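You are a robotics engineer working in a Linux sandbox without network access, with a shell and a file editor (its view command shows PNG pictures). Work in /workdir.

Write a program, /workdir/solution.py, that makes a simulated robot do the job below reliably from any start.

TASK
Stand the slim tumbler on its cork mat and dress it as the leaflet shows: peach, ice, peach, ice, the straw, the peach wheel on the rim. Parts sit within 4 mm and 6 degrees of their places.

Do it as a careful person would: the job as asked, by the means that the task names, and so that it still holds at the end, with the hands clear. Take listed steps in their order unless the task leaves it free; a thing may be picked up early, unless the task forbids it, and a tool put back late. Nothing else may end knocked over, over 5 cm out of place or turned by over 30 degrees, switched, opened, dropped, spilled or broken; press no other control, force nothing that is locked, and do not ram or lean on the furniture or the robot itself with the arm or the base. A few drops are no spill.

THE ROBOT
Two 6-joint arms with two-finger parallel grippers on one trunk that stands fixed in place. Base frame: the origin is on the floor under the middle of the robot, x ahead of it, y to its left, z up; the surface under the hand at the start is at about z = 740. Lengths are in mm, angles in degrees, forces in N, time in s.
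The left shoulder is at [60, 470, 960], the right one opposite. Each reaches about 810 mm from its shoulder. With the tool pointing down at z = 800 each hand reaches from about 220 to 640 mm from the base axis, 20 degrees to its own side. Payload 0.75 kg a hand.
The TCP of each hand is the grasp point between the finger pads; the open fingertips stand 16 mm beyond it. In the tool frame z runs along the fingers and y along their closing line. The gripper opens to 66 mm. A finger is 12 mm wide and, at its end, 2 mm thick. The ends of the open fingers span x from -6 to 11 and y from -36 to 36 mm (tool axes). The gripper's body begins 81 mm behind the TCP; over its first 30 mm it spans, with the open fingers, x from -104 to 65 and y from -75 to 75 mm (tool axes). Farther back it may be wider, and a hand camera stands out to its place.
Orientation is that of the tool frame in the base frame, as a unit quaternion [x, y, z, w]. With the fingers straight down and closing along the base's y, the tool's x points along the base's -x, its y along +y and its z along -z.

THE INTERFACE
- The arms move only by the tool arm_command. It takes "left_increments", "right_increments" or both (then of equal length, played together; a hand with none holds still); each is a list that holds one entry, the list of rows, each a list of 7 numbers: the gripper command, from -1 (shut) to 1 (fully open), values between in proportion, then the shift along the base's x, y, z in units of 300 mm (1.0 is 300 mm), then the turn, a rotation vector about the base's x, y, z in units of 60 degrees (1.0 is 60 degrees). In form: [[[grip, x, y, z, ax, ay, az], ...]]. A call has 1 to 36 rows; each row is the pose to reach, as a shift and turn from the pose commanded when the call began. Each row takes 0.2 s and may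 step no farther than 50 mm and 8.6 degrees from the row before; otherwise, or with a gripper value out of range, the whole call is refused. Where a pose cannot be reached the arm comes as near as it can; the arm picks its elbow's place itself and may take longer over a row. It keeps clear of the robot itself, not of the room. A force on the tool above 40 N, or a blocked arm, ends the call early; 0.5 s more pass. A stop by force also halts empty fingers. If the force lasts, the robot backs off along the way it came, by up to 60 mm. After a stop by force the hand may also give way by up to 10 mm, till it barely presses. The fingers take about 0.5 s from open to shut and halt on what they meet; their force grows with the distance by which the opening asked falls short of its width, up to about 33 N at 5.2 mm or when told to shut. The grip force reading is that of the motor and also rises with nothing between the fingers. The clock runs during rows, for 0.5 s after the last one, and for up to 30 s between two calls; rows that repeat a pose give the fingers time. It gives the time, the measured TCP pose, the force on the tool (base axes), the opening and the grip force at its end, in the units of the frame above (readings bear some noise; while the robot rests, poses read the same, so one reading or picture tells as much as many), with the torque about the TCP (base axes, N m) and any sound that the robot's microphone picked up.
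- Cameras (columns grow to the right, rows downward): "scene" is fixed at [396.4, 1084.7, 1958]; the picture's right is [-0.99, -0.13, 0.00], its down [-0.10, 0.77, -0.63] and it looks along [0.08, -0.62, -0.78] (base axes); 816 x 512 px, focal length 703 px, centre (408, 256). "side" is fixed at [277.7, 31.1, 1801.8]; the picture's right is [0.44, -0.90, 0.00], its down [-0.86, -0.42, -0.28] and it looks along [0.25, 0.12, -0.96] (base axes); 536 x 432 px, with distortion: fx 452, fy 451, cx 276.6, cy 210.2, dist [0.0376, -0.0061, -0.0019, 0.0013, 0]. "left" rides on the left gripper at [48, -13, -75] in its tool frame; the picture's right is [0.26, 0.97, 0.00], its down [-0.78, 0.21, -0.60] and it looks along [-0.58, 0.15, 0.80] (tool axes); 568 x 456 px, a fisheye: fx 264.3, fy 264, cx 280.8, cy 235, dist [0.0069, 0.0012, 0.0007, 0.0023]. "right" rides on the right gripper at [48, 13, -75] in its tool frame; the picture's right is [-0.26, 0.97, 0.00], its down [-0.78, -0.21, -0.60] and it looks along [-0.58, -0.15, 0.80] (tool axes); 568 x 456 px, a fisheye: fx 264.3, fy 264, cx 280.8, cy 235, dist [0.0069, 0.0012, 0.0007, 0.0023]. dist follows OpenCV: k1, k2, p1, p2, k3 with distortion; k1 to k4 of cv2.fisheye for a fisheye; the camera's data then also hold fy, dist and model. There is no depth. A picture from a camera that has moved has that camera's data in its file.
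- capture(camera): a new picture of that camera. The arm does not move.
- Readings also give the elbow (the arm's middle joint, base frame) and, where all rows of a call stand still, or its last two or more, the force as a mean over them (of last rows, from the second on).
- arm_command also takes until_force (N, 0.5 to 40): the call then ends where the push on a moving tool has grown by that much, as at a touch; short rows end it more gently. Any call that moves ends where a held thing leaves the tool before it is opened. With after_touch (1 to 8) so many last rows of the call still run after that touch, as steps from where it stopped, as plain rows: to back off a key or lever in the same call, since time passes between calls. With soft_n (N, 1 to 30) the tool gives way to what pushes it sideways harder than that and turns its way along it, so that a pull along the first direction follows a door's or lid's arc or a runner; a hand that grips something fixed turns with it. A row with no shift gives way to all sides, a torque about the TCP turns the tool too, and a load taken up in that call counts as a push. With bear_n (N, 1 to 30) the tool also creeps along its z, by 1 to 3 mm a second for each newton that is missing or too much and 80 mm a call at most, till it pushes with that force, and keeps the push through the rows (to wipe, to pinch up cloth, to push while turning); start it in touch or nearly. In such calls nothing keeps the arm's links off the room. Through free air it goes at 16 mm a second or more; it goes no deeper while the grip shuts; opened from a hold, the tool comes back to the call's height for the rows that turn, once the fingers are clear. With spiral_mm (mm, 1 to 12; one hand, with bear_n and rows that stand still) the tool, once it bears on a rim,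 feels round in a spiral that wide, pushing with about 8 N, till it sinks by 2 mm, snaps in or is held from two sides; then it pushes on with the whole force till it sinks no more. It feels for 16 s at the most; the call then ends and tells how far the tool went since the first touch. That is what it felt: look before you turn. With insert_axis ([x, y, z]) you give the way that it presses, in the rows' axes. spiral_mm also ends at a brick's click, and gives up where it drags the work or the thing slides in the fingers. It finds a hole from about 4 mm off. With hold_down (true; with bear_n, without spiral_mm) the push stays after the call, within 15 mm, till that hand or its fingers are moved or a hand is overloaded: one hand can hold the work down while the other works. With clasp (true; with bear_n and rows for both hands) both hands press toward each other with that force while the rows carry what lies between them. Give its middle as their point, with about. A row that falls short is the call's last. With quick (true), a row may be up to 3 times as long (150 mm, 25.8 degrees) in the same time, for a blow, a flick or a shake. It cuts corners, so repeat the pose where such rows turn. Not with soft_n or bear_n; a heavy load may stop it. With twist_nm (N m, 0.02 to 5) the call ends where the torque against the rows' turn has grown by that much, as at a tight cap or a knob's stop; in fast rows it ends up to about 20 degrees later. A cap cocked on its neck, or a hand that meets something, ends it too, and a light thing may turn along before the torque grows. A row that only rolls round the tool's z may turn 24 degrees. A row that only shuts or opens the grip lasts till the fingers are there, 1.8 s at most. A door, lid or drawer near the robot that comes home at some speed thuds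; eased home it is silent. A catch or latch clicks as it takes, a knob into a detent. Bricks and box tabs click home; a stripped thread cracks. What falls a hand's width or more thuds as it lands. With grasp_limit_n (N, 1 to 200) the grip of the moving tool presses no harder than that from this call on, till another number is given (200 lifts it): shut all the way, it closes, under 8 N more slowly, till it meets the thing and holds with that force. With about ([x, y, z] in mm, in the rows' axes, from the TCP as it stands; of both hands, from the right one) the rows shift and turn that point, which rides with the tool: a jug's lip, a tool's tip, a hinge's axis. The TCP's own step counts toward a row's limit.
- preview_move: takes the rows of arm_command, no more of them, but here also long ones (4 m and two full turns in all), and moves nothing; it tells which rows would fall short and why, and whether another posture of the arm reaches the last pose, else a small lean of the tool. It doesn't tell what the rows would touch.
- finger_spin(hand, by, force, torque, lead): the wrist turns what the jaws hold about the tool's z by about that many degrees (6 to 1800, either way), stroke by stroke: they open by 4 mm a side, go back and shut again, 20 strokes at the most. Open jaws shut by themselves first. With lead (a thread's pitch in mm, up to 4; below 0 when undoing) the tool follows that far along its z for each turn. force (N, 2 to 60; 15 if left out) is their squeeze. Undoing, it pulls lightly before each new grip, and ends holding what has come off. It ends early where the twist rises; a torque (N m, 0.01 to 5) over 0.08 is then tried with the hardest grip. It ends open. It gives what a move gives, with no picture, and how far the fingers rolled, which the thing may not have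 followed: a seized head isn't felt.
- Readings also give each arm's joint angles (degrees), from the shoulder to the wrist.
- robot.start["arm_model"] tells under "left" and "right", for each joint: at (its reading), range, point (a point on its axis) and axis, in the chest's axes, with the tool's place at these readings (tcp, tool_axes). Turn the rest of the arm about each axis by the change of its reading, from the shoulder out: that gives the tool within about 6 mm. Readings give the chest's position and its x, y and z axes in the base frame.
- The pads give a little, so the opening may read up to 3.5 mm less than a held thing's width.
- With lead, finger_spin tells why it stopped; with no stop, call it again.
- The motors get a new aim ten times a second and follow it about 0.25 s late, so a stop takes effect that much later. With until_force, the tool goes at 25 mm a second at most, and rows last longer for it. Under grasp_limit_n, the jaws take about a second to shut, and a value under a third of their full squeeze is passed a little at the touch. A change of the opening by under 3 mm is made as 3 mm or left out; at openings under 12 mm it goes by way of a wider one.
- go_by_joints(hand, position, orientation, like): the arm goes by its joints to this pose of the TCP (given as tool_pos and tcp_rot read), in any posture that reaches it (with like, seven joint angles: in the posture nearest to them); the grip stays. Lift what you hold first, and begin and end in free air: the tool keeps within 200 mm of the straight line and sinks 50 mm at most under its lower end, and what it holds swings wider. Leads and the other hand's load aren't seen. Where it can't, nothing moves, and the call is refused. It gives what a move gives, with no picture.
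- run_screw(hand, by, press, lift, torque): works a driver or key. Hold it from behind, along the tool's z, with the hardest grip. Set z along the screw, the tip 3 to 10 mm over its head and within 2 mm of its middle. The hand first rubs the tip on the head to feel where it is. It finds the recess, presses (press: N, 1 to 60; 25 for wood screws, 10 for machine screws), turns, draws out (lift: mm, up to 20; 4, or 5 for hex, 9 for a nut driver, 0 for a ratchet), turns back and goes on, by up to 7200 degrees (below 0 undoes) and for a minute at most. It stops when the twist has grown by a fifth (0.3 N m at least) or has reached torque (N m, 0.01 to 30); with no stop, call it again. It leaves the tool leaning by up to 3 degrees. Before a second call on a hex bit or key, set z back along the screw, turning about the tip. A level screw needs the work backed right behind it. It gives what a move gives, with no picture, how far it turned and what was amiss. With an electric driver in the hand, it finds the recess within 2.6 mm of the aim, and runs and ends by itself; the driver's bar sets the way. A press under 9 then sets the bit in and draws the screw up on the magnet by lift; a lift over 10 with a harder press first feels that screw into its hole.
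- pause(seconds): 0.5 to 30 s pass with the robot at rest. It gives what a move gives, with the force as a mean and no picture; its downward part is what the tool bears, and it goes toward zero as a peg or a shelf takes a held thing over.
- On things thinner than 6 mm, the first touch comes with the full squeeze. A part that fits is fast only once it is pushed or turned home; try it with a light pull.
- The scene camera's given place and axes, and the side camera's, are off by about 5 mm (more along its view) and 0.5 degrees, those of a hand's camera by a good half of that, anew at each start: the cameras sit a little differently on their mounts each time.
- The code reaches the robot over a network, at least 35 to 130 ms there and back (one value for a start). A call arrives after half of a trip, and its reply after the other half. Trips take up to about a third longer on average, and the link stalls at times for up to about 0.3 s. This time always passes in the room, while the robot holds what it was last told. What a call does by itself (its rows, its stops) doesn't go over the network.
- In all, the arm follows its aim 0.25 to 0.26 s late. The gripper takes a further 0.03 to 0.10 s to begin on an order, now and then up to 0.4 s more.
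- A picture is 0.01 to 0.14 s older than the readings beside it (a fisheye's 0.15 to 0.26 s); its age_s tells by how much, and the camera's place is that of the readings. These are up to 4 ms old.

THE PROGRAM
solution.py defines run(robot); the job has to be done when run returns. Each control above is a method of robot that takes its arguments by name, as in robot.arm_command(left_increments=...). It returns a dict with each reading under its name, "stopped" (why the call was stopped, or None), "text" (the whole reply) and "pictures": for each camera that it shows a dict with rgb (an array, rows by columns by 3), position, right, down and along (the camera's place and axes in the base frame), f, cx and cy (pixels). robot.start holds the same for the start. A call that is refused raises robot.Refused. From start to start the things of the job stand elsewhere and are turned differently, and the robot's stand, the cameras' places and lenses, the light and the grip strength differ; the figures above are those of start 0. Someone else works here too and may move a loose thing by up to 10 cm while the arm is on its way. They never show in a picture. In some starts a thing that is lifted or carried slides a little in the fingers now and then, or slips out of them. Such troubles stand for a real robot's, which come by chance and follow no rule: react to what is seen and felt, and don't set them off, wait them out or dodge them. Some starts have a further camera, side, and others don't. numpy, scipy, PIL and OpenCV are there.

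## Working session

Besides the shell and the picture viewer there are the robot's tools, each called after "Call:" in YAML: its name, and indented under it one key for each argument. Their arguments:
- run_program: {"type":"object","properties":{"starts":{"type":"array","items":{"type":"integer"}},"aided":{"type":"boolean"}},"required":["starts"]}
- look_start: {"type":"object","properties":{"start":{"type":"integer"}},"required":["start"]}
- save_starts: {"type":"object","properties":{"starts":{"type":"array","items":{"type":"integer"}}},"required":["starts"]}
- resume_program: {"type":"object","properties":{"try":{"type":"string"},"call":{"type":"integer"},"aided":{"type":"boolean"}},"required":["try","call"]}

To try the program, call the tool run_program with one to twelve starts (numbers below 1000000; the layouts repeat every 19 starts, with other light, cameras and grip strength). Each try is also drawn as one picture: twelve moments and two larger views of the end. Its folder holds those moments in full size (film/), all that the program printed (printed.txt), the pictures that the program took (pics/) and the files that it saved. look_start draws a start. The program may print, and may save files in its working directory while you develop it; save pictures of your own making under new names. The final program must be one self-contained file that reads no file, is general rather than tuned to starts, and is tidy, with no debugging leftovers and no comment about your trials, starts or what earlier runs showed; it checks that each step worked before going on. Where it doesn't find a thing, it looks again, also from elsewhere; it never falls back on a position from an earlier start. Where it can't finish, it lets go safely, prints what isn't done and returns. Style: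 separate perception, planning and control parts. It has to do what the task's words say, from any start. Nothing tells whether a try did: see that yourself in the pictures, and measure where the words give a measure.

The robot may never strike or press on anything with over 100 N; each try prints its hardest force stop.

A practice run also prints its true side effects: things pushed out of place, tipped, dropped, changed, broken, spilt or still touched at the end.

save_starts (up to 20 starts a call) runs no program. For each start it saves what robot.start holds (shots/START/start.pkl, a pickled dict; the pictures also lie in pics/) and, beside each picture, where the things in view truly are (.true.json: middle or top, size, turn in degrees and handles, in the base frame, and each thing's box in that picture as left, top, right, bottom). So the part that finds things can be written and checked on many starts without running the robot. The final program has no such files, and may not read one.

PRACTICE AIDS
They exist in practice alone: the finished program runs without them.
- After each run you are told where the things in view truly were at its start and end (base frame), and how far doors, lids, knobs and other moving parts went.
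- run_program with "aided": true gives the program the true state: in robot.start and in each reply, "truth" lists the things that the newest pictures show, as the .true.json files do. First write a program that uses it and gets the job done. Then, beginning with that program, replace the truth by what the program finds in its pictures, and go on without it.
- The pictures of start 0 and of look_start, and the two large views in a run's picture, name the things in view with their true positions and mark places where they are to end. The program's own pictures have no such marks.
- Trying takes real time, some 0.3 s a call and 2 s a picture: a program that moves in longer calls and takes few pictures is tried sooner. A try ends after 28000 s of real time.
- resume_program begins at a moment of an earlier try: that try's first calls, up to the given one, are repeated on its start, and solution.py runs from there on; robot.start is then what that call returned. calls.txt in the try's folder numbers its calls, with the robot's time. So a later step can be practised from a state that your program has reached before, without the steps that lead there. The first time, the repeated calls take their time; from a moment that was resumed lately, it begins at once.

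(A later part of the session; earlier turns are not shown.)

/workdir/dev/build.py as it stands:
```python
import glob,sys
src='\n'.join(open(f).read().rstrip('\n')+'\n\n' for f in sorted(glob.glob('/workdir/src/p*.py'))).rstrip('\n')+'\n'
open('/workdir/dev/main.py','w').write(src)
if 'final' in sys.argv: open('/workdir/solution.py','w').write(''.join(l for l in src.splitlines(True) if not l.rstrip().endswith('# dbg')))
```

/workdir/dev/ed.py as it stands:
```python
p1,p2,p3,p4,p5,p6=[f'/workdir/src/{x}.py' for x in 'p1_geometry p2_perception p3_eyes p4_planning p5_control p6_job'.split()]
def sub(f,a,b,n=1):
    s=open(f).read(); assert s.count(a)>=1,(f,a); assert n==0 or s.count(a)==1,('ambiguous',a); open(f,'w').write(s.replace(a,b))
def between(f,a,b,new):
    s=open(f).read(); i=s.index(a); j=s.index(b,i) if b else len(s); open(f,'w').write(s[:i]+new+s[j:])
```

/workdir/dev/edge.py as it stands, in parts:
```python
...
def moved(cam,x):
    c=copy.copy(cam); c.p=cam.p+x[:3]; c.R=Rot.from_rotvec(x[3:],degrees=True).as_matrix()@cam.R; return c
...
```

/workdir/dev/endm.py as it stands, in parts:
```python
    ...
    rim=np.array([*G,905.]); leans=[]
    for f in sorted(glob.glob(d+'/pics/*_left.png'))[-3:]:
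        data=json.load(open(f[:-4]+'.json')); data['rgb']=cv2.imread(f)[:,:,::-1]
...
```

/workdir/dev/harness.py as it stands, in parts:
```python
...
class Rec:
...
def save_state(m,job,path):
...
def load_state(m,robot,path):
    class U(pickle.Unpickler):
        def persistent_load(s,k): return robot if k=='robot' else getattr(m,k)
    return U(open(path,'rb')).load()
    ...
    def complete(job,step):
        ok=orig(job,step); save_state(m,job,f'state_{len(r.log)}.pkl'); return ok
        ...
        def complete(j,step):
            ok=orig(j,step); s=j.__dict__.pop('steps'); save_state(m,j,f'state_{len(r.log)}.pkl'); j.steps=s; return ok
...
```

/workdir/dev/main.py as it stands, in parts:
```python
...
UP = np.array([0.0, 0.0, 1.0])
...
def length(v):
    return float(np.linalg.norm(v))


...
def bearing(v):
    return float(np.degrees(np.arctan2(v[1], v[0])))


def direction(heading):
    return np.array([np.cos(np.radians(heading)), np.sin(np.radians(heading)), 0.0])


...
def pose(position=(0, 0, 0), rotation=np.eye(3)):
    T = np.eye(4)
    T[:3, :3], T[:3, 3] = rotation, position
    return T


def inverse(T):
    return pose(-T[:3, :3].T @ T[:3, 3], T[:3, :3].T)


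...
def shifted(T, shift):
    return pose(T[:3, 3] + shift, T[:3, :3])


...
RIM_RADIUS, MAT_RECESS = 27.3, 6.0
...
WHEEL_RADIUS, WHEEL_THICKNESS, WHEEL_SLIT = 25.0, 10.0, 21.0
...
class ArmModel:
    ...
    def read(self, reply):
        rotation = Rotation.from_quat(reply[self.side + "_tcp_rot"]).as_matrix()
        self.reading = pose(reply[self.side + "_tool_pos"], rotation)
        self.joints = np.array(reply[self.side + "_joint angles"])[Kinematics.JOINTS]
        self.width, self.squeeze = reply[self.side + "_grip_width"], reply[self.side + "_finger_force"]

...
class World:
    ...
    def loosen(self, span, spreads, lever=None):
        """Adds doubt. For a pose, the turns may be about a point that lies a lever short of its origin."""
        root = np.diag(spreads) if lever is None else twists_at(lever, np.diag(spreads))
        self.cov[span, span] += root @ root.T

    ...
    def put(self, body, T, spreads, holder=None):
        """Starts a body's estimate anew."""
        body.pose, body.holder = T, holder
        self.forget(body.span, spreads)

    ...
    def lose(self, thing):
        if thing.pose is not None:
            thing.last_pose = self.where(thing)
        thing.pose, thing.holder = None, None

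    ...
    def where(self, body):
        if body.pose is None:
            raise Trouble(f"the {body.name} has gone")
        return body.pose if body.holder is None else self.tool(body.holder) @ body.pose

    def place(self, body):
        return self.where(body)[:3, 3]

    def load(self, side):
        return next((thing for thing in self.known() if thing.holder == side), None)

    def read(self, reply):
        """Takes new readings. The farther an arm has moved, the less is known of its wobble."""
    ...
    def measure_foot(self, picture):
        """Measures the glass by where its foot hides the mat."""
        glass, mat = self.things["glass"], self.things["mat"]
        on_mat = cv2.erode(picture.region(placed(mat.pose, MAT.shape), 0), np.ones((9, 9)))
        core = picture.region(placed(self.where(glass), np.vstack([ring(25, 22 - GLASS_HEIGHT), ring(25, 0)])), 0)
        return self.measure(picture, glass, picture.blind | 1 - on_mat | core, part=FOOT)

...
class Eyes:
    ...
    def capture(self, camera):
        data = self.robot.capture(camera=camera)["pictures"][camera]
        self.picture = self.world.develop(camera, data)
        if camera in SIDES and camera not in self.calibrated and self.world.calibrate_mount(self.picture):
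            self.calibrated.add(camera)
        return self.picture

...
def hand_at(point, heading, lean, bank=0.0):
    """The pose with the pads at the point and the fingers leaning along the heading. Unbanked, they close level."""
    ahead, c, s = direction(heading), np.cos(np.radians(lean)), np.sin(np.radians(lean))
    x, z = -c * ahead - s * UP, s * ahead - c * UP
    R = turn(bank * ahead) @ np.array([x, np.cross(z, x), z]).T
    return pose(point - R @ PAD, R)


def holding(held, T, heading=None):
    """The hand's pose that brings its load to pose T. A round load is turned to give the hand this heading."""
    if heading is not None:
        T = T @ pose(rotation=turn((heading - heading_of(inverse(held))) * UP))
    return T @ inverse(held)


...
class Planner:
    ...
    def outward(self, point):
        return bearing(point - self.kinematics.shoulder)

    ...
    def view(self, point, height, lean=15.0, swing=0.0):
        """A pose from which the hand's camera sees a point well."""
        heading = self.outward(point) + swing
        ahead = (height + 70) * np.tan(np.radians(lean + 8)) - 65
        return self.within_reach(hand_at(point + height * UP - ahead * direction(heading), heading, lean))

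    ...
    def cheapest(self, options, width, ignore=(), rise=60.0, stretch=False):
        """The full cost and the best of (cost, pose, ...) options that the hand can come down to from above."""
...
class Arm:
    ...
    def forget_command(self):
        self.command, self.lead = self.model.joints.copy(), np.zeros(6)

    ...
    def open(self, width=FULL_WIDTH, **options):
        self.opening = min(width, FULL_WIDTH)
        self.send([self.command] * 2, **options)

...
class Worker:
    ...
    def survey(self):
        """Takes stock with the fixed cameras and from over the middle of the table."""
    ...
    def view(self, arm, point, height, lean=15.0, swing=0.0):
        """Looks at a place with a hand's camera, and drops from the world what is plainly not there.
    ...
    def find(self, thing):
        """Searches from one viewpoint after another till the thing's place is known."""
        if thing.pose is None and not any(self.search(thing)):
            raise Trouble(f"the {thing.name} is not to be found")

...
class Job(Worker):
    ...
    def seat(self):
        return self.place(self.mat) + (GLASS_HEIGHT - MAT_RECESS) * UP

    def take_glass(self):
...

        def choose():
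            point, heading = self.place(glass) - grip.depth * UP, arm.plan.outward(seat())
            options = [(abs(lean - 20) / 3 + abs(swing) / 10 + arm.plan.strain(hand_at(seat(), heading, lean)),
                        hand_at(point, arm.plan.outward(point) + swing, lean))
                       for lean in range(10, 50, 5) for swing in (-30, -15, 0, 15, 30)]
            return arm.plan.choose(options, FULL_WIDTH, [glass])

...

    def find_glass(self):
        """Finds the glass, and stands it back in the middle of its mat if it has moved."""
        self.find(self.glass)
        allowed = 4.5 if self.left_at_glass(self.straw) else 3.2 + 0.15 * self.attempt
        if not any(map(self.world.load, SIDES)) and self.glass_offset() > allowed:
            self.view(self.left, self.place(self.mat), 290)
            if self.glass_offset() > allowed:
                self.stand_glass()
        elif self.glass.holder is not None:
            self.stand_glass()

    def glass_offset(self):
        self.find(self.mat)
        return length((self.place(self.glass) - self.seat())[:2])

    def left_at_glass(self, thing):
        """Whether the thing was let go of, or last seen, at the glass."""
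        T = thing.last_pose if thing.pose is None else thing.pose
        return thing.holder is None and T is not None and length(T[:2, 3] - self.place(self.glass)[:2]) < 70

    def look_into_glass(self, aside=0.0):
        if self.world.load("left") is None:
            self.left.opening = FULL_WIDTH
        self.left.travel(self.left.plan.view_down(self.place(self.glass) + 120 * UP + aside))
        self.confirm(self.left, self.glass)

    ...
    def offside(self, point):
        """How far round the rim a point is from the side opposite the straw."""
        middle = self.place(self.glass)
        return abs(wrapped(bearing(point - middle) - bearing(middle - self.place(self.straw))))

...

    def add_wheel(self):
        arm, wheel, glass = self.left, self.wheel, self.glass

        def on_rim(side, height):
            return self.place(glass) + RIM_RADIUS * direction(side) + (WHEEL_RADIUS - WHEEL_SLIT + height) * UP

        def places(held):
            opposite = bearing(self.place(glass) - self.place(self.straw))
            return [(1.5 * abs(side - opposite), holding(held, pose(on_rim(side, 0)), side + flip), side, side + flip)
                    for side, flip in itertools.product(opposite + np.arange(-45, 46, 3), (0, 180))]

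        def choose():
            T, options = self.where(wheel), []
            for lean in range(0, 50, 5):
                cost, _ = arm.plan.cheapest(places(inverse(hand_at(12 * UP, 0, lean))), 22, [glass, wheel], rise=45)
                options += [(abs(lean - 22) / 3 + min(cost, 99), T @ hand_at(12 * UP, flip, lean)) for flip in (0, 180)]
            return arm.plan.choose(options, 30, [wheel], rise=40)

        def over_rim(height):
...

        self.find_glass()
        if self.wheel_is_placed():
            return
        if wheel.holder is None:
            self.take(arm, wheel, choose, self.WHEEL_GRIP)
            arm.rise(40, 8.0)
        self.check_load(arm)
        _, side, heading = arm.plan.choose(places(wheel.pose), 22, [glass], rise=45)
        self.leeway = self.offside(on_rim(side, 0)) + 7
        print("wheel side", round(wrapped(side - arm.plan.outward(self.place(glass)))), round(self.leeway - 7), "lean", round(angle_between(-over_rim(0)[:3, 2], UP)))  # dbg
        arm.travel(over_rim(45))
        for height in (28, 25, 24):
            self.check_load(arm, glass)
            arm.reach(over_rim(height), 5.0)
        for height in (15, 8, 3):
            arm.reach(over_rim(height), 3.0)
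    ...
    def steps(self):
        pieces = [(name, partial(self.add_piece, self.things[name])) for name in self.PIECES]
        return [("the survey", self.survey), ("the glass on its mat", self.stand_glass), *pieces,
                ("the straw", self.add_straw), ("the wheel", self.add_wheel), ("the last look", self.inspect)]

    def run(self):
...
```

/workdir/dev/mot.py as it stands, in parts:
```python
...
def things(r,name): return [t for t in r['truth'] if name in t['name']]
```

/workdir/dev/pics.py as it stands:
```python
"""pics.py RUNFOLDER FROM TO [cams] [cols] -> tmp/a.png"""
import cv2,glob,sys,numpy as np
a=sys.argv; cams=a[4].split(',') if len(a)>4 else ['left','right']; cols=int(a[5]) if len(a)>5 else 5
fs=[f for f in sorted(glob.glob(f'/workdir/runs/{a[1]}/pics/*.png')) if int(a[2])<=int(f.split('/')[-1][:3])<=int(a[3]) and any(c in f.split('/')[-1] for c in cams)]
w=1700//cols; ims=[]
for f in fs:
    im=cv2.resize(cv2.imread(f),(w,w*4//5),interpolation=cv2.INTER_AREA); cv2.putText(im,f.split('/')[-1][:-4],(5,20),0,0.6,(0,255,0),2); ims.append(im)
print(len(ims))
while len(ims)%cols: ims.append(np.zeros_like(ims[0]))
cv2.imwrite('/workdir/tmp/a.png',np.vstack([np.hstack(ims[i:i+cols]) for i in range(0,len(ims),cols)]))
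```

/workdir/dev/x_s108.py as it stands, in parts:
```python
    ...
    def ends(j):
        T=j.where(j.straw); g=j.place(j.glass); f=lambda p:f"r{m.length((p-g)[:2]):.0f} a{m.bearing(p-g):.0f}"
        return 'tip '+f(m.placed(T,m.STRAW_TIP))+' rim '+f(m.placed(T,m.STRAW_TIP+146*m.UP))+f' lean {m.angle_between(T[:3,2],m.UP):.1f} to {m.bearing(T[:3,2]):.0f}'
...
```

View /workdir/tmp/a.png

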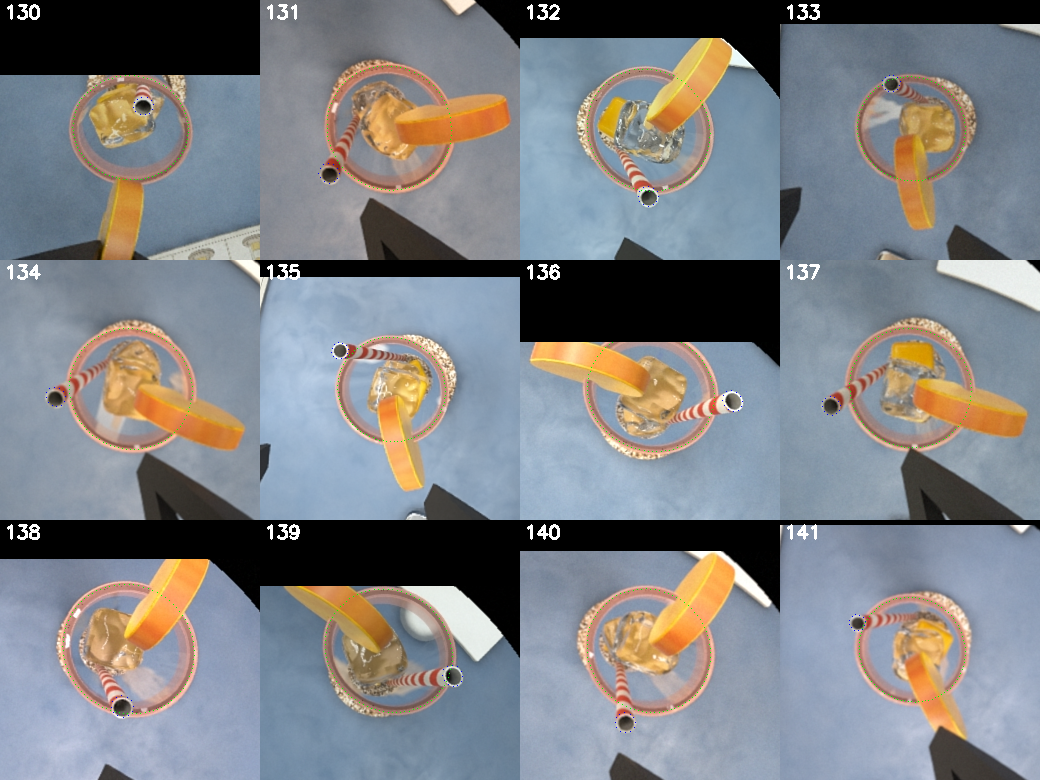

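```bash
cd /workdir && sed -i "s|for f in sorted(glob.glob(d+'/pics/\*_left.png'))\[-3:\]|for f in sorted(glob.glob(d+'/pics/*_left.png'),key=lambda f:int(f.split('/')[-1].split('_')[0]))[-3:]|" dev/endm.py && python dev/endm.py 129 2>&1 | sed 's/np.float64//g' | head -1; python - <<'E'
import glob
L=[l.split() for l in open('/workdir/runs/129_start135/calls.txt')]
caps=[(l[0],l[1]) for l in L if l[3]=='capture']
P=sorted(f.split('/')[-1][:-4] for f in glob.glob('/workdir/runs/129_start135/pics/*.png') if not f.split('/')[-1].startswith('000'))
print(len(caps),len(P)); print(' '.join(f'{c[0]}:{p[:5]}' for c,p in zip(caps,P)))
E
```

```text
130 glass 0.0 straw r 18.8 lean 1.3 [(1.3), (1.3), (2.0)] wheel r 27.3 yaw 1.6 opposite 3
117 117
3:004_l 5:007_l 7:009_l 10:012_l 13:016_l 18:022_l 20:024_l 22:026_l 28:034_l 32:038_l 39:046_l 41:049_l 43:051_l 45:054_l 47:056_l 49:059_l 51:061_l 55:066_l 57:068_l 62:074_l 64:077_l 68:081_l 72:086_l 80:095_l 88:105_l 90:108_l 92:110_l 94:113_l 96:115_l 102:122_l 108:128_l 113:134_l 115:136_l 118:140_l 120:142_l 124:146_l 130:153_l 132:156_l 134:158_l 136:160_l 138:162_l 144:169_l 147:172_l 151:177_l 153:179_l 159:186_l 162:189_l 166:193_l 173:201_l 175:203_l 177:206_l 179:208_l 181:210_l 183:212_l 185:215_l 188:218_l 192:222_l 198:229_l 200:231_l 206:237_l 208:239_l 214:246_l 220:252_l 223:256_r 225:258_r 227:260_r 238:272_r 242:276_r 245:279_r 251:286_r 253:288_r 255:290_r 257:292_r 259:294_r 261:297_l 264:300_l 270:306_l 274:310_l 286:323_l 290:327_l 292:329_l 297:335_l 302:340_l 308:346_l 310:348_l 312:350_l 314:352_l 316:354_l 318:356_l 320:359_l 323:362_l 325:364_l 327:366_l 329:368_l 331:370_l 333:372_l 346:386_l 351:391_l 353:393_l 356:397_l 358:399_l 361:402_l 364:405_l 369:410_l 374:416_l 407:450_l 409:452_l 414:457_l 417:460_l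 425:469_l 430:474_l 433:477_l 440:484_l 442:486_l 443:487_l 445:489_l 447:492_l
```

```bash
cd /workdir && cat > solution.py <<'E'
def run(robot):
    robot.capture(camera='scene')
E
```

```text
(no output)
```

Call:
resume_program:
  try: "129_start135"
  call: 41
  aided: true

```text
start 135: the program ran to its end; ended at 48 s after 1 calls; force stops 0; side effects: none; picture: runs/130_start135/film.png
truly, at the start (base frame, mm): rimmed cork mat middle [547.0, 239.0, 745.0], turned -102.0 degrees; slim sugared tumbler middle [469.0, 361.0, 820.0], turned -86.0 degrees; peach piece middle [451.0, 75.0, 764.0], turned -128.0 degrees; ice block middle [571.0, 510.0, 760.0], turned -110.0 degrees; peach piece middle [449.0, 8.0, 764.0], turned -148.0 degrees; ice block middle [543.0, 458.0, 760.0], turned -124.0 degrees; peach wheel middle [387.0, -12.0, 786.0], turned -140.0 degrees; striped straw middle [626.0, -135.0, 841.0], turned -140.0 degrees; garnish board middle [425.0, 20.0, 761.0], turned -140.0 degrees; wooden straw stand middle [626.0, -132.0, 765.0], turned -140.0 degrees
truly, at the end (base frame, mm): rimmed cork mat middle [547.0, 239.0, 745.0], turned -102.0 degrees; slim sugared tumbler middle [548.0, 239.0, 825.0], turned -96.0 degrees; peach piece middle [451.0, 75.0, 764.0], turned -128.0 degrees; ice block middle [571.0, 510.0, 760.0], turned -110.0 degrees; peach piece middle [449.0, 8.0, 764.0], turned -148.0 degrees; ice block middle [543.0, 458.0, 760.0], turned -124.0 degrees; peach wheel middle [387.0, -12.0, 786.0], turned -140.0 degrees; striped straw middle [626.0, -135.0, 841.0], turned -140.0 degrees; steel ice pan middle [559.0, 484.0, 746.0], turned -118.0 degrees; garnish board middle [425.0, 20.0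, 761.0], turned -140.0 degrees; leaflet middle [854.0, 183.0, 873.0], turned -118.0 degrees; peach cube middle [349.0, -549.0, 753.0], turned -105.0 degrees; cocktail cherry middle [396.0, -561.0, 753.0], turned -78.0 degrees; square fruit dish middle [366.0, -579.0, 746.0], turned -105.0 degrees; peach cube middle [383.0, -609.0, 753.0], turned -87.0 degrees; wooden straw stand middle [626.0, -132.0, 765.0], turned -140.0 degrees
```

Call:
resume_program:
  try: "129_start135"
  call: 220
  aided: true

```text
start 135: the program ran to its end; ended at 281 s after 1 calls; force stops 0; side effects: none; picture: runs/131_start135/film.png
truly, at the start (base frame, mm): rimmed cork mat middle [547.0, 239.0, 745.0], turned -102.0 degrees; slim sugared tumbler middle [469.0, 361.0, 820.0], turned -86.0 degrees; peach piece middle [451.0, 75.0, 764.0], turned -128.0 degrees; ice block middle [571.0, 510.0, 760.0], turned -110.0 degrees; peach piece middle [449.0, 8.0, 764.0], turned -148.0 degrees; ice block middle [543.0, 458.0, 760.0], turned -124.0 degrees; peach wheel middle [387.0, -12.0, 786.0], turned -140.0 degrees; striped straw middle [626.0, -135.0, 841.0], turned -140.0 degrees; garnish board middle [425.0, 20.0, 761.0], turned -140.0 degrees; wooden straw stand middle [626.0, -132.0, 765.0], turned -140.0 degrees
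truly, at the end (base frame, mm): rimmed cork mat middle [547.0, 239.0, 745.0], turned -102.0 degrees; slim sugared tumbler middle [551.0, 238.0, 825.0], turned -95.0 degrees; peach piece middle [547.0, 243.0, 833.0], turned -120.0 degrees; ice block middle [555.0, 242.0, 864.0], turned -115.0 degrees; peach piece middle [545.0, 234.0, 773.0], turned -164.0 degrees; ice block middle [553.0, 234.0, 803.0], turned -118.0 degrees; peach wheel middle [387.0, -12.0, 786.0], turned -140.0 degrees; striped straw middle [626.0, -135.0, 841.0], turned -140.0 degrees; steel ice pan middle [559.0, 484.0, 746.0], turned -118.0 degrees; leaflet middle [854.0, 183.0, 873.0], turned -118.0 degrees; peach cube middle [349.0, -549.0, 753.0], turned -105.0 degrees; cocktail cherry middle [396.0, -561.0, 753.0], turned -78.0 degrees; garnish board middle [425.0, 20.0, 761.0], turned -140.0 degrees; square fruit dish middle [366.0, -579.0, 746.0], turned -105.0 degrees; peach cube middle [383.0, -609.0, 753.0], turned -87.0 degrees; wooden straw stand middle [626.0, -132.0, 765.0], turned -140.0 degrees
```

```bash
cd /workdir && cp dev/final_129.py solution.py
```

```text
(no output)
```

```bash
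cd /workdir && cat > dev/x_c135.py <<'E'
import harness, numpy as np
def save(r):
    import main as m
    job=m.Job(r); job.survey(); job.complete(job.stand_glass)
    harness.save_state(m,job,'/workdir/dev/c135.pkl')
def go(r):
    import main as m
    job=harness.load_state(m,r,'/workdir/dev/c135.pkl'); W=job.world; W.read(r.start)
    for a in job.arms.values(): a.forget_command()
    for n in job.PIECES: W.lose(job.things[n]); job.done.add(job.things[n])
    job.filled=122; g=job.glass
    def show(t): print(t,(job.place(g)-job.seat()).round(1),end='; ')
    show('prior'); home=m.shifted(g.pose,-job.seat())
    W.loosen(g.span,[1,1,0,0,0,0]); job.look_into_glass(); show('down')
    for h,lean,swing in ((290,15,0),(230,20,0),(200,20,0),(230,20,30),(230,20,-30)):
        W.put(g,m.shifted(home,job.seat()),[2,2,0.5,0.15,0.15,0])
        job.view(job.left,job.place(job.mat),h,lean,swing); show(f'\n{h} {lean} {swing}')
        show(f'foot {W.measure_foot(job.eyes.picture)}')
E
cat > solution.py <<'E'
import sys; sys.path.insert(0,'/workdir/dev')
import harness, x_c135
def run(robot): harness.run(robot,x_c135.save if robot.start['t']<5 else x_c135.go)
E
```

```text
(no output)
```

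Call:
run_program:
  starts: [135]
  aided: true

```text
start 135: the program ran to its end; ended at 115 s after 111 calls; force stops 0; side effects: none; picture: runs/132_start135/film.png
truly, at the start (base frame, mm): rimmed cork mat middle [547.0, 239.0, 745.0], turned -102.0 degrees; slim sugared tumbler middle [469.0, 361.0, 820.0], turned -86.0 degrees; peach piece middle [451.0, 75.0, 764.0], turned -128.0 degrees; ice block middle [571.0, 510.0, 760.0], turned -110.0 degrees; peach piece middle [449.0, 8.0, 764.0], turned -148.0 degrees; ice block middle [543.0, 458.0, 760.0], turned -124.0 degrees; peach wheel middle [387.0, -12.0, 786.0], turned -140.0 degrees; striped straw middle [626.0, -135.0, 841.0], turned -140.0 degrees; garnish board middle [425.0, 20.0, 761.0], turned -140.0 degrees; wooden straw stand middle [626.0, -132.0, 765.0], turned -140.0 degrees
truly, at the end (base frame, mm): rimmed cork mat middle [548.0, 239.0, 745.0], turned -102.0 degrees; slim sugared tumbler middle [548.0, 239.0, 825.0], turned -96.0 degrees; peach piece middle [451.0, 75.0, 764.0], turned -128.0 degrees; ice block middle [571.0, 510.0, 760.0], turned -110.0 degrees; peach piece middle [449.0, 8.0, 764.0], turned -148.0 degrees; ice block middle [543.0, 458.0, 760.0], turned -124.0 degrees; peach wheel middle [387.0, -12.0, 786.0], turned -140.0 degrees; striped straw middle [626.0, -135.0, 841.0], turned -140.0 degrees; steel ice pan middle [559.0, 484.0, 746.0], turned -118.0 degrees; leaflet middle [854.0, 183.0, 873.0], turned -118.0 degrees; garnish board middle [425.0, 20.0, 761.0], turned -140.0 degrees; peach cube middle [349.0, -549.0, 753.0], turned -105.0 degrees; cocktail cherry middle [396.0, -561.0, 753.0], turned -78.0 degrees; square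 fruit dish middle [366.0, -579.0, 746.0], turned -105.0 degrees; peach cube middle [383.0, -609.0, 753.0], turned -87.0 degrees; wooden straw stand middle [626.0, -132.0, 765.0], turned -140.0 degrees
[38] Trying again, as the glass is not in the middle of its mat.
[74] Trying again, as the glass is not in the middle of its mat.
calls 111 pics 32 cpu 7
```

Call:
resume_program:
  try: "129_start135"
  call: 219
  aided: true

```text
start 135: the program ran to its end; ended at 298 s after 12 calls; force stops 0; side effects: none; picture: runs/133_start135/film.png
truly, at the start (base frame, mm): rimmed cork mat middle [547.0, 239.0, 745.0], turned -102.0 degrees; slim sugared tumbler middle [469.0, 361.0, 820.0], turned -86.0 degrees; peach piece middle [451.0, 75.0, 764.0], turned -128.0 degrees; ice block middle [571.0, 510.0, 760.0], turned -110.0 degrees; peach piece middle [449.0, 8.0, 764.0], turned -148.0 degrees; ice block middle [543.0, 458.0, 760.0], turned -124.0 degrees; peach wheel middle [387.0, -12.0, 786.0], turned -140.0 degrees; striped straw middle [626.0, -135.0, 841.0], turned -140.0 degrees; garnish board middle [425.0, 20.0, 761.0], turned -140.0 degrees; wooden straw stand middle [626.0, -132.0, 765.0], turned -140.0 degrees
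truly, at the end (base frame, mm): rimmed cork mat middle [547.0, 239.0, 745.0], turned -102.0 degrees; slim sugared tumbler middle [551.0, 238.0, 825.0], turned -95.0 degrees; peach piece middle [547.0, 243.0, 833.0], turned -120.0 degrees; ice block middle [555.0, 242.0, 864.0], turned -115.0 degrees; peach piece middle [545.0, 234.0, 773.0], turned -164.0 degrees; ice block middle [553.0, 234.0, 803.0], turned -118.0 degrees; peach wheel middle [387.0, -12.0, 786.0], turned -140.0 degrees; striped straw middle [626.0, -135.0, 841.0], turned -140.0 degrees; steel ice pan middle [559.0, 484.0, 746.0], turned -118.0 degrees; peach cube middle [349.0, -549.0, 753.0], turned -105.0 degrees; cocktail cherry middle [396.0, -561.0, 753.0], turned -78.0 degrees; square fruit dish middle [366.0, -579.0, 746.0], turned -105.0 degrees; peach cube middle [383.0, -609.0, 753.0], turned -87.0 degrees; garnish board middle [425.0, 20.0, 761.0], turned -140.0 degrees; wooden straw stand middle [626.0, -132.0, 765.0], turned -140.0 degrees; leaflet middle [854.0, 183.0, 873.0], turned -118.0 degrees
prior [0.9 0.3 0.1]; down [ 2.  -0.5  0.1]; 
290 15 0 [ 3.1 -0.9  0.3]; foot True [ 3.1 -1.   0.3]; 
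230 20 0 [ 3.1 -1.   0.3]; foot True [ 3.1 -1.   0.3]; 
200 20 0 [ 3.2 -0.8  0.2]; foot True [ 3.1 -0.9  0.2]; 
230 20 30 [ 3.1 -0.6  0.3]; foot True [ 2.9 -0.7  0.3]; 
230 20 -30 [ 3.5 -1.1  0.3]; foot True [ 3.3 -1.1  0.3]; calls 12 pics 6 cpu 1
```

```bash
cd /workdir && cp dev/final_129.py solution.py
```

```text
(no output)
```

```bash
cd /workdir && python - <<'E'
import sys; sys.path.insert(0,'dev')
from ed import *
sub(p6,'''    def find_glass(self):
        """Finds the glass, and stands it back in the middle of its mat if it has moved."""
        self.find(self.glass)
        allowed = 4.5 if self.left_at_glass(self.straw) else 3.2 + 0.15 * self.attempt
''','''    def find_glass(self, allowed=4.5):
        """Finds the glass, and stands it back in the middle of its mat if it has moved."""
        self.find(self.glass)
''')
sub(p6,'''    def glass_offset(self):
''','''    def centre_glass(self):
        """Filling may shift the glass by more than shows from right above. That is put right before the straw comes."""
        self.find(self.glass)
        if self.glass.holder is None:
            self.world.loosen(self.glass.span, [2, 2, 0, 0, 0, 0])
            self.view(self.left, self.place(self.glass), 290)
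        print("centre?", self.glass_offset())  # dbg
        self.find_glass(2.7 + 0.2 * self.attempt)

    def glass_offset(self):
''')
sub(p6,'''                ("the straw", self.add_straw), ("the wheel", self.add_wheel), ("the last look", self.inspect)]
''','''                ("the check of the glass", self.centre_glass), ("the straw", self.add_straw),
                ("the wheel", self.add_wheel), ("the last look", self.inspect)]
''')
E
python dev/build.py; python - <<'E'
import json,numpy as np
e=json.load(open('/workdir/dev/ends.json')); w=lambda a:(a+180)%360-180; b=lambda v:np.degrees(np.arctan2(v[1],v[0]))
out=[]
for k,(mat,G,W,wy,S) in e.items():
    G,W,S=map(np.array,(G,W,S)); o=w(b(W-G)-b(S-G)-180); a=w(b(S-G)-b(G-[60,470])); out.append((k,round(o),round(a),round(np.hypot(*(G-[60,470])))))
print(len(out),[x for x in out if abs(x[1])>6]); print('askew>60',[x for x in out if 60<abs(x[2])<120])
E
python dev/pics.py 129_start132 20 60 left 5
```

```text
75 [('38', -15, 58, 579), ('42', -14, 73, 561), ('43', -12, 77, 543), ('47', -30, 89, 550), ('53', -7, 41, 561), ('62', -8, -111, 545), ('103', -10, 88, 579), ('90', -7, 85, 572), ('115', 7, 87, 558), ('132', -11, 89, 571), ('135', -7, -51, 543)]
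askew>60 [('42', -14, 73, 561), ('43', -12, 77, 543), ('45', 1, -117, 546), ('47', -30, 89, 550), ('56', 6, -80, 569), ('62', -8, -111, 545), ('66', -2, -118, 550), ('69', 2, -100, 558), ('101', 2, -116, 568), ('102', 3, -106, 544), ('103', -10, 88, 579), ('84', -2, -97, 578), ('85', 5, -70, 549), ('89', 1, -107, 541), ('90', -7, 85, 572), ('110', -4, 63, 560), ('111', -2, 70, 548), ('114', -2, -101, 576), ('115', 7, 87, 558), ('132', -11, 89, 571), ('133', 5, -69, 578), ('138', 1, 81, 544), ('140', -3, 78, 545)]
11
```

View /workdir/tmp/a.png

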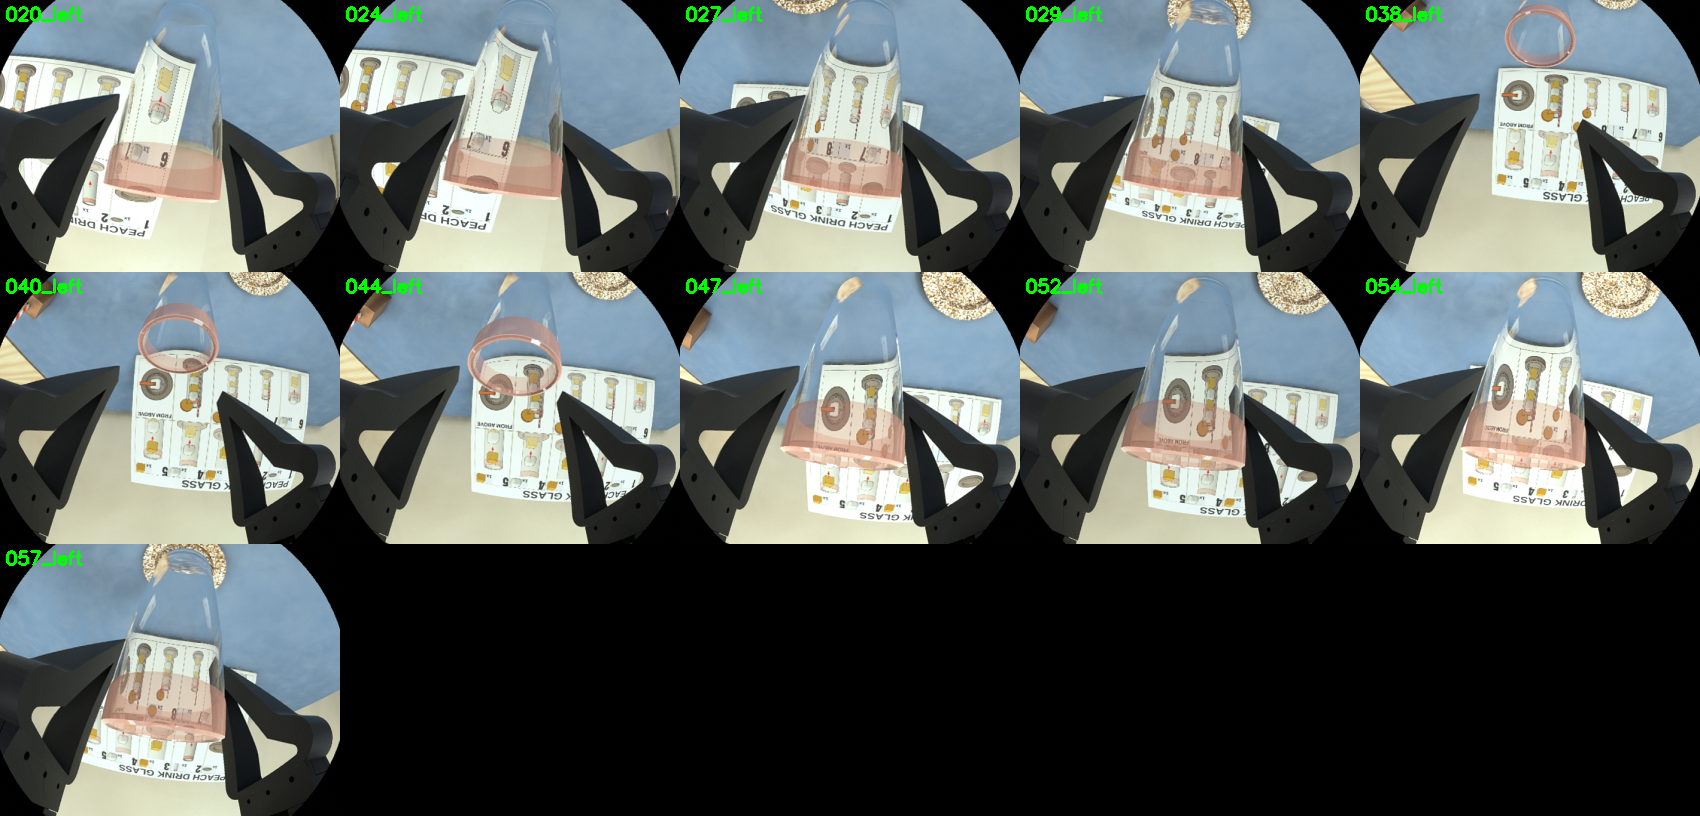

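```bash
cd /workdir && ls runs/129_start132/pics/*.png | xargs -n1 basename | sed 's/.png//;s/_left//' | tail -62 | tr '\n' ' '; python - <<'E'
import cv2,glob,json,numpy as np
fs=sorted(glob.glob('/workdir/runs/129_start132/pics/*_left.png')); ims=[]
for f in fs:
    d=json.load(open(f[:-4]+'.json')); n=int(f.split('/')[-1][:3])
    if n>250 and np.hypot(d['position'][0]-581,d['position'][1]-237)<35:
        im=cv2.imread(f)[:300,130:430].copy(); cv2.putText(im,str(n),(5,20),0,0.6,(0,255,0),2); ims.append(im)
print(len(ims))
while len(ims)%5: ims.append(ims[0]*0)
cv2.imwrite('/workdir/tmp/a.png',np.vstack([np.hstack(ims[i:i+5]) for i in range(0,len(ims),5)]))
E
```

```text
329 334 341 347 351 353 358 363 368 371 373 375 377 379 382 384 386 388 390 392 394 396 398 410 415 417 420 433 439 443 450 452 463 469 471 473 482 487 493 505 507 516 522 524 527 530 533 544 549 558 565 568 573 578 584 588 593 600 602 603 605 607 13
```

View /workdir/tmp/a.png

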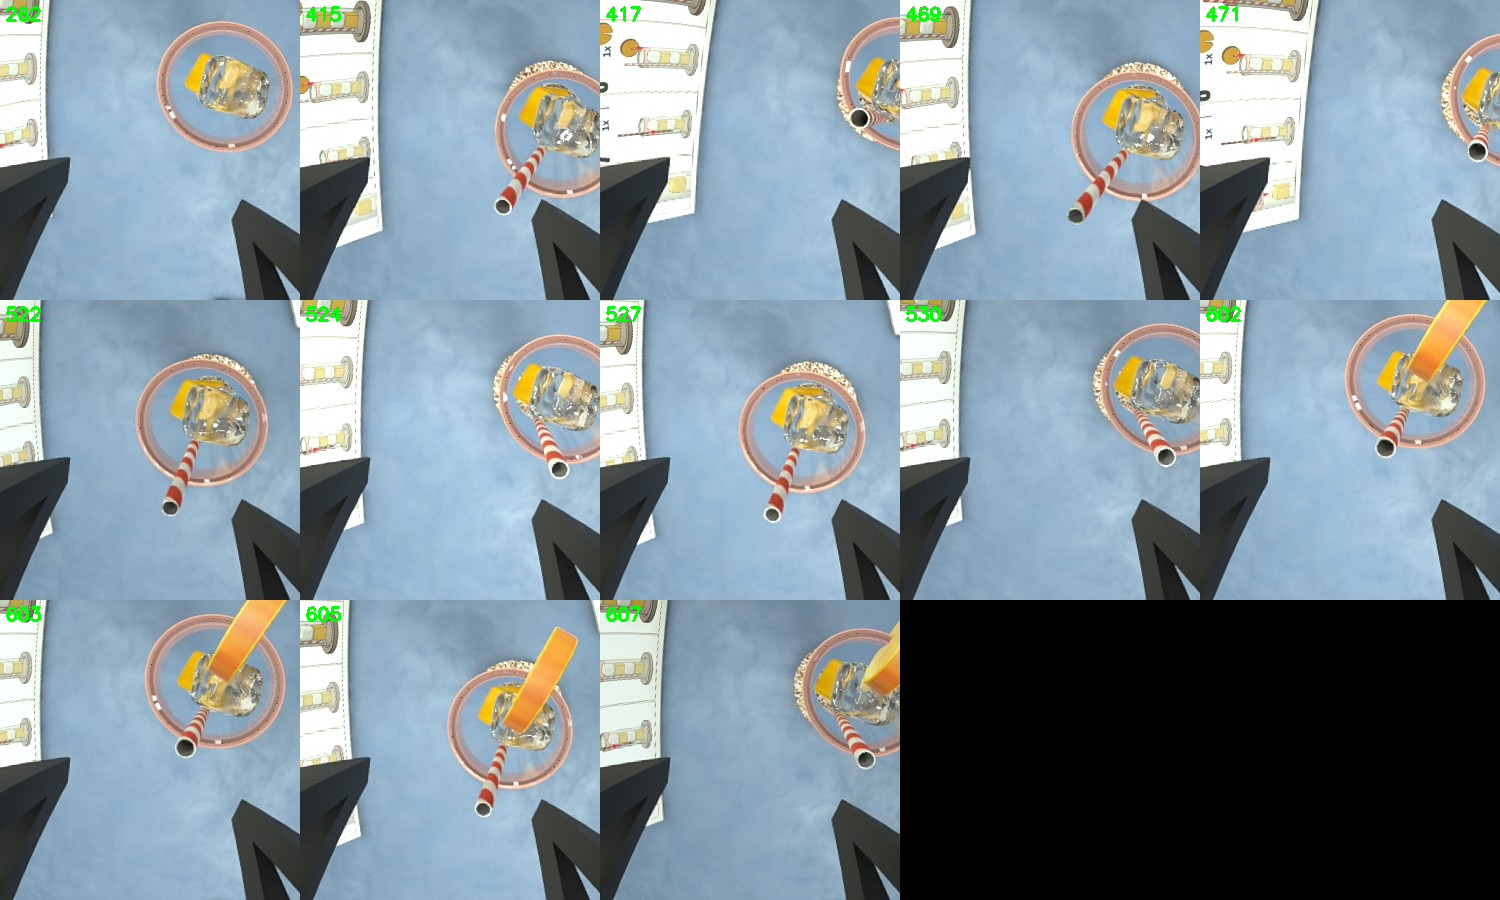

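```bash
cd /workdir && python - <<'E'
import sys; sys.path.insert(0,'dev')
from ed import *
sub(p6,'''        def on_rim(side, height):
            return self.place(glass) + RIM_RADIUS * direction(side) + (WHEEL_RADIUS - WHEEL_SLIT + height) * UP

        def places(held):
            opposite = bearing(self.place(glass) - self.place(self.straw))
            return [(1.5 * abs(side - opposite), holding(held, pose(on_rim(side, 0)), side + flip), side, side + flip)
                    for side, flip in itertools.product(opposite + np.arange(-45, 46, 3), (0, 180))]

        def choose():
            T, options = self.where(wheel), []
            for lean in range(0, 50, 5):
                cost, _ = arm.plan.cheapest(places(inverse(hand_at(12 * UP, 0, lean))), 22, [glass, wheel], rise=45)
                options += [(abs(lean - 22) / 3 + min(cost, 99), T @ hand_at(12 * UP, flip, lean)) for flip in (0, 180)]
            return arm.plan.choose(options, 30, [wheel], rise=40)
''','''        def choose():
            options = [(min(cost, 99), self.where(wheel) @ hand_at(12 * UP, flip, lean))
                       for cost, lean, _ in self.wheel_plans() for flip in (0, 180)]
            return arm.plan.choose(options, 30, [wheel], rise=40)
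''')
sub(p6,'''    def add_wheel(self):
        arm, wheel, glass = self.left, self.wheel, self.glass
''','''    def on_rim(self, side, height=0.0):
        return self.place(self.glass) + RIM_RADIUS * direction(side) + (WHEEL_RADIUS - WHEEL_SLIT + height) * UP

    def wheel_places(self, held):
        """The options for a held wheel: cost, the hand's pose, the side of the rim and the hand's heading."""
        opposite = bearing(self.place(self.glass) - self.place(self.straw))
        return [(1.5 * abs(side - opposite), holding(held, pose(self.on_rim(side)), side + flip), side, side + flip)
                for side, flip in itertools.product(opposite + np.arange(-45, 46, 3), (0, 180))]

    def wheel_plans(self):
        """For each lean with which the hand could take the wheel: the cost, the lean and the angle off opposite."""
        for lean in range(0, 50, 5):
            places = self.wheel_places(inverse(hand_at(12 * UP, 0, lean)))
            cost, best = self.left.plan.cheapest(places, 22, [self.glass, self.wheel], rise=45)
            yield cost + abs(lean - 22) / 3, lean, self.offside(self.on_rim(best[2])) if best else 180.0

    def add_wheel(self):
        arm, wheel, glass, on_rim = self.left, self.wheel, self.glass, self.on_rim
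''')
sub(p6,"arm.plan.choose(places(wheel.pose), 22","arm.plan.choose(self.wheel_places(wheel.pose), 22")
s=open(p6).read().replace("on_rim(side, 0)","on_rim(side)"); open(p6,'w').write(s)
E
python dev/build.py; cat > dev/o_wheel.py <<'E'
import sys; sys.path.insert(0,'/workdir/dev')
import numpy as np, harness, main as m, time
job=harness.load_state(m,object(),'/workdir/dev/c135.pkl'); W=job.world
for G in ([543,218],[563,256],[581,237],[598,261],[592,225]):
    g=np.array([*G,905.]); W.put(job.glass,m.pose(g),np.zeros(6)); W.put(job.mat,m.pose([*G,751.]),np.zeros(6)); out=job.left.plan.outward(g); row=[]; t=time.time()
    for a in (-120,-105,-90,-75,-60,50,60,70,80,90,100,110,120,130):
        W.put(job.straw,m.pose(g+22*m.direction(out+a)-51*m.UP),np.zeros(6))
        c,l,o=min(job.wheel_plans()); row.append(f'{a}:{o:.0f}')
    print(G,round(m.length((g-job.left.plan.kinematics.shoulder)[:2])),' '.join(row),round(time.time()-t))
E
timeout 550 python dev/o_wheel.py
```

```text
[543, 218] 545 -120:0 -105:0 -90:0 -75:0 -60:0 50:0 60:0 70:0 80:0 90:0 100:0 110:0 120:0 130:0 4
[563, 256] 546 -120:0 -105:0 -90:0 -75:0 -60:0 50:0 60:0 70:0 80:0 90:0 100:0 110:0 120:0 130:0 4
[581, 237] 571 -120:0 -105:0 -90:12 -75:0 -60:0 50:0 60:0 70:0 80:0 90:12 100:0 110:0 120:0 130:0 5
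[598, 261] 577 -120:0 -105:0 -90:12 -75:0 -60:0 50:0 60:0 70:0 80:3 90:12 100:0 110:0 120:0 130:0 4
[592, 225] 586 -120:0 -105:0 -90:15 -75:0 -60:0 50:0 60:0 70:0 80:3 90:15 100:3 110:0 120:0 130:0 3
```

```bash
cd /workdir && cmp solution.py dev/final_129.py && echo same && wc -l solution.py src/*.py && ls
```

```text
same
  2095 solution.py
   166 src/p1_geometry.py
   691 src/p2_perception.py
   179 src/p3_eyes.py
   204 src/p4_planning.py
   131 src/p5_control.py
   755 src/p6_job.py
  4221 total
dev
pics
runs
shots
solution.py
src
start0
state_246.pkl
tmp
```

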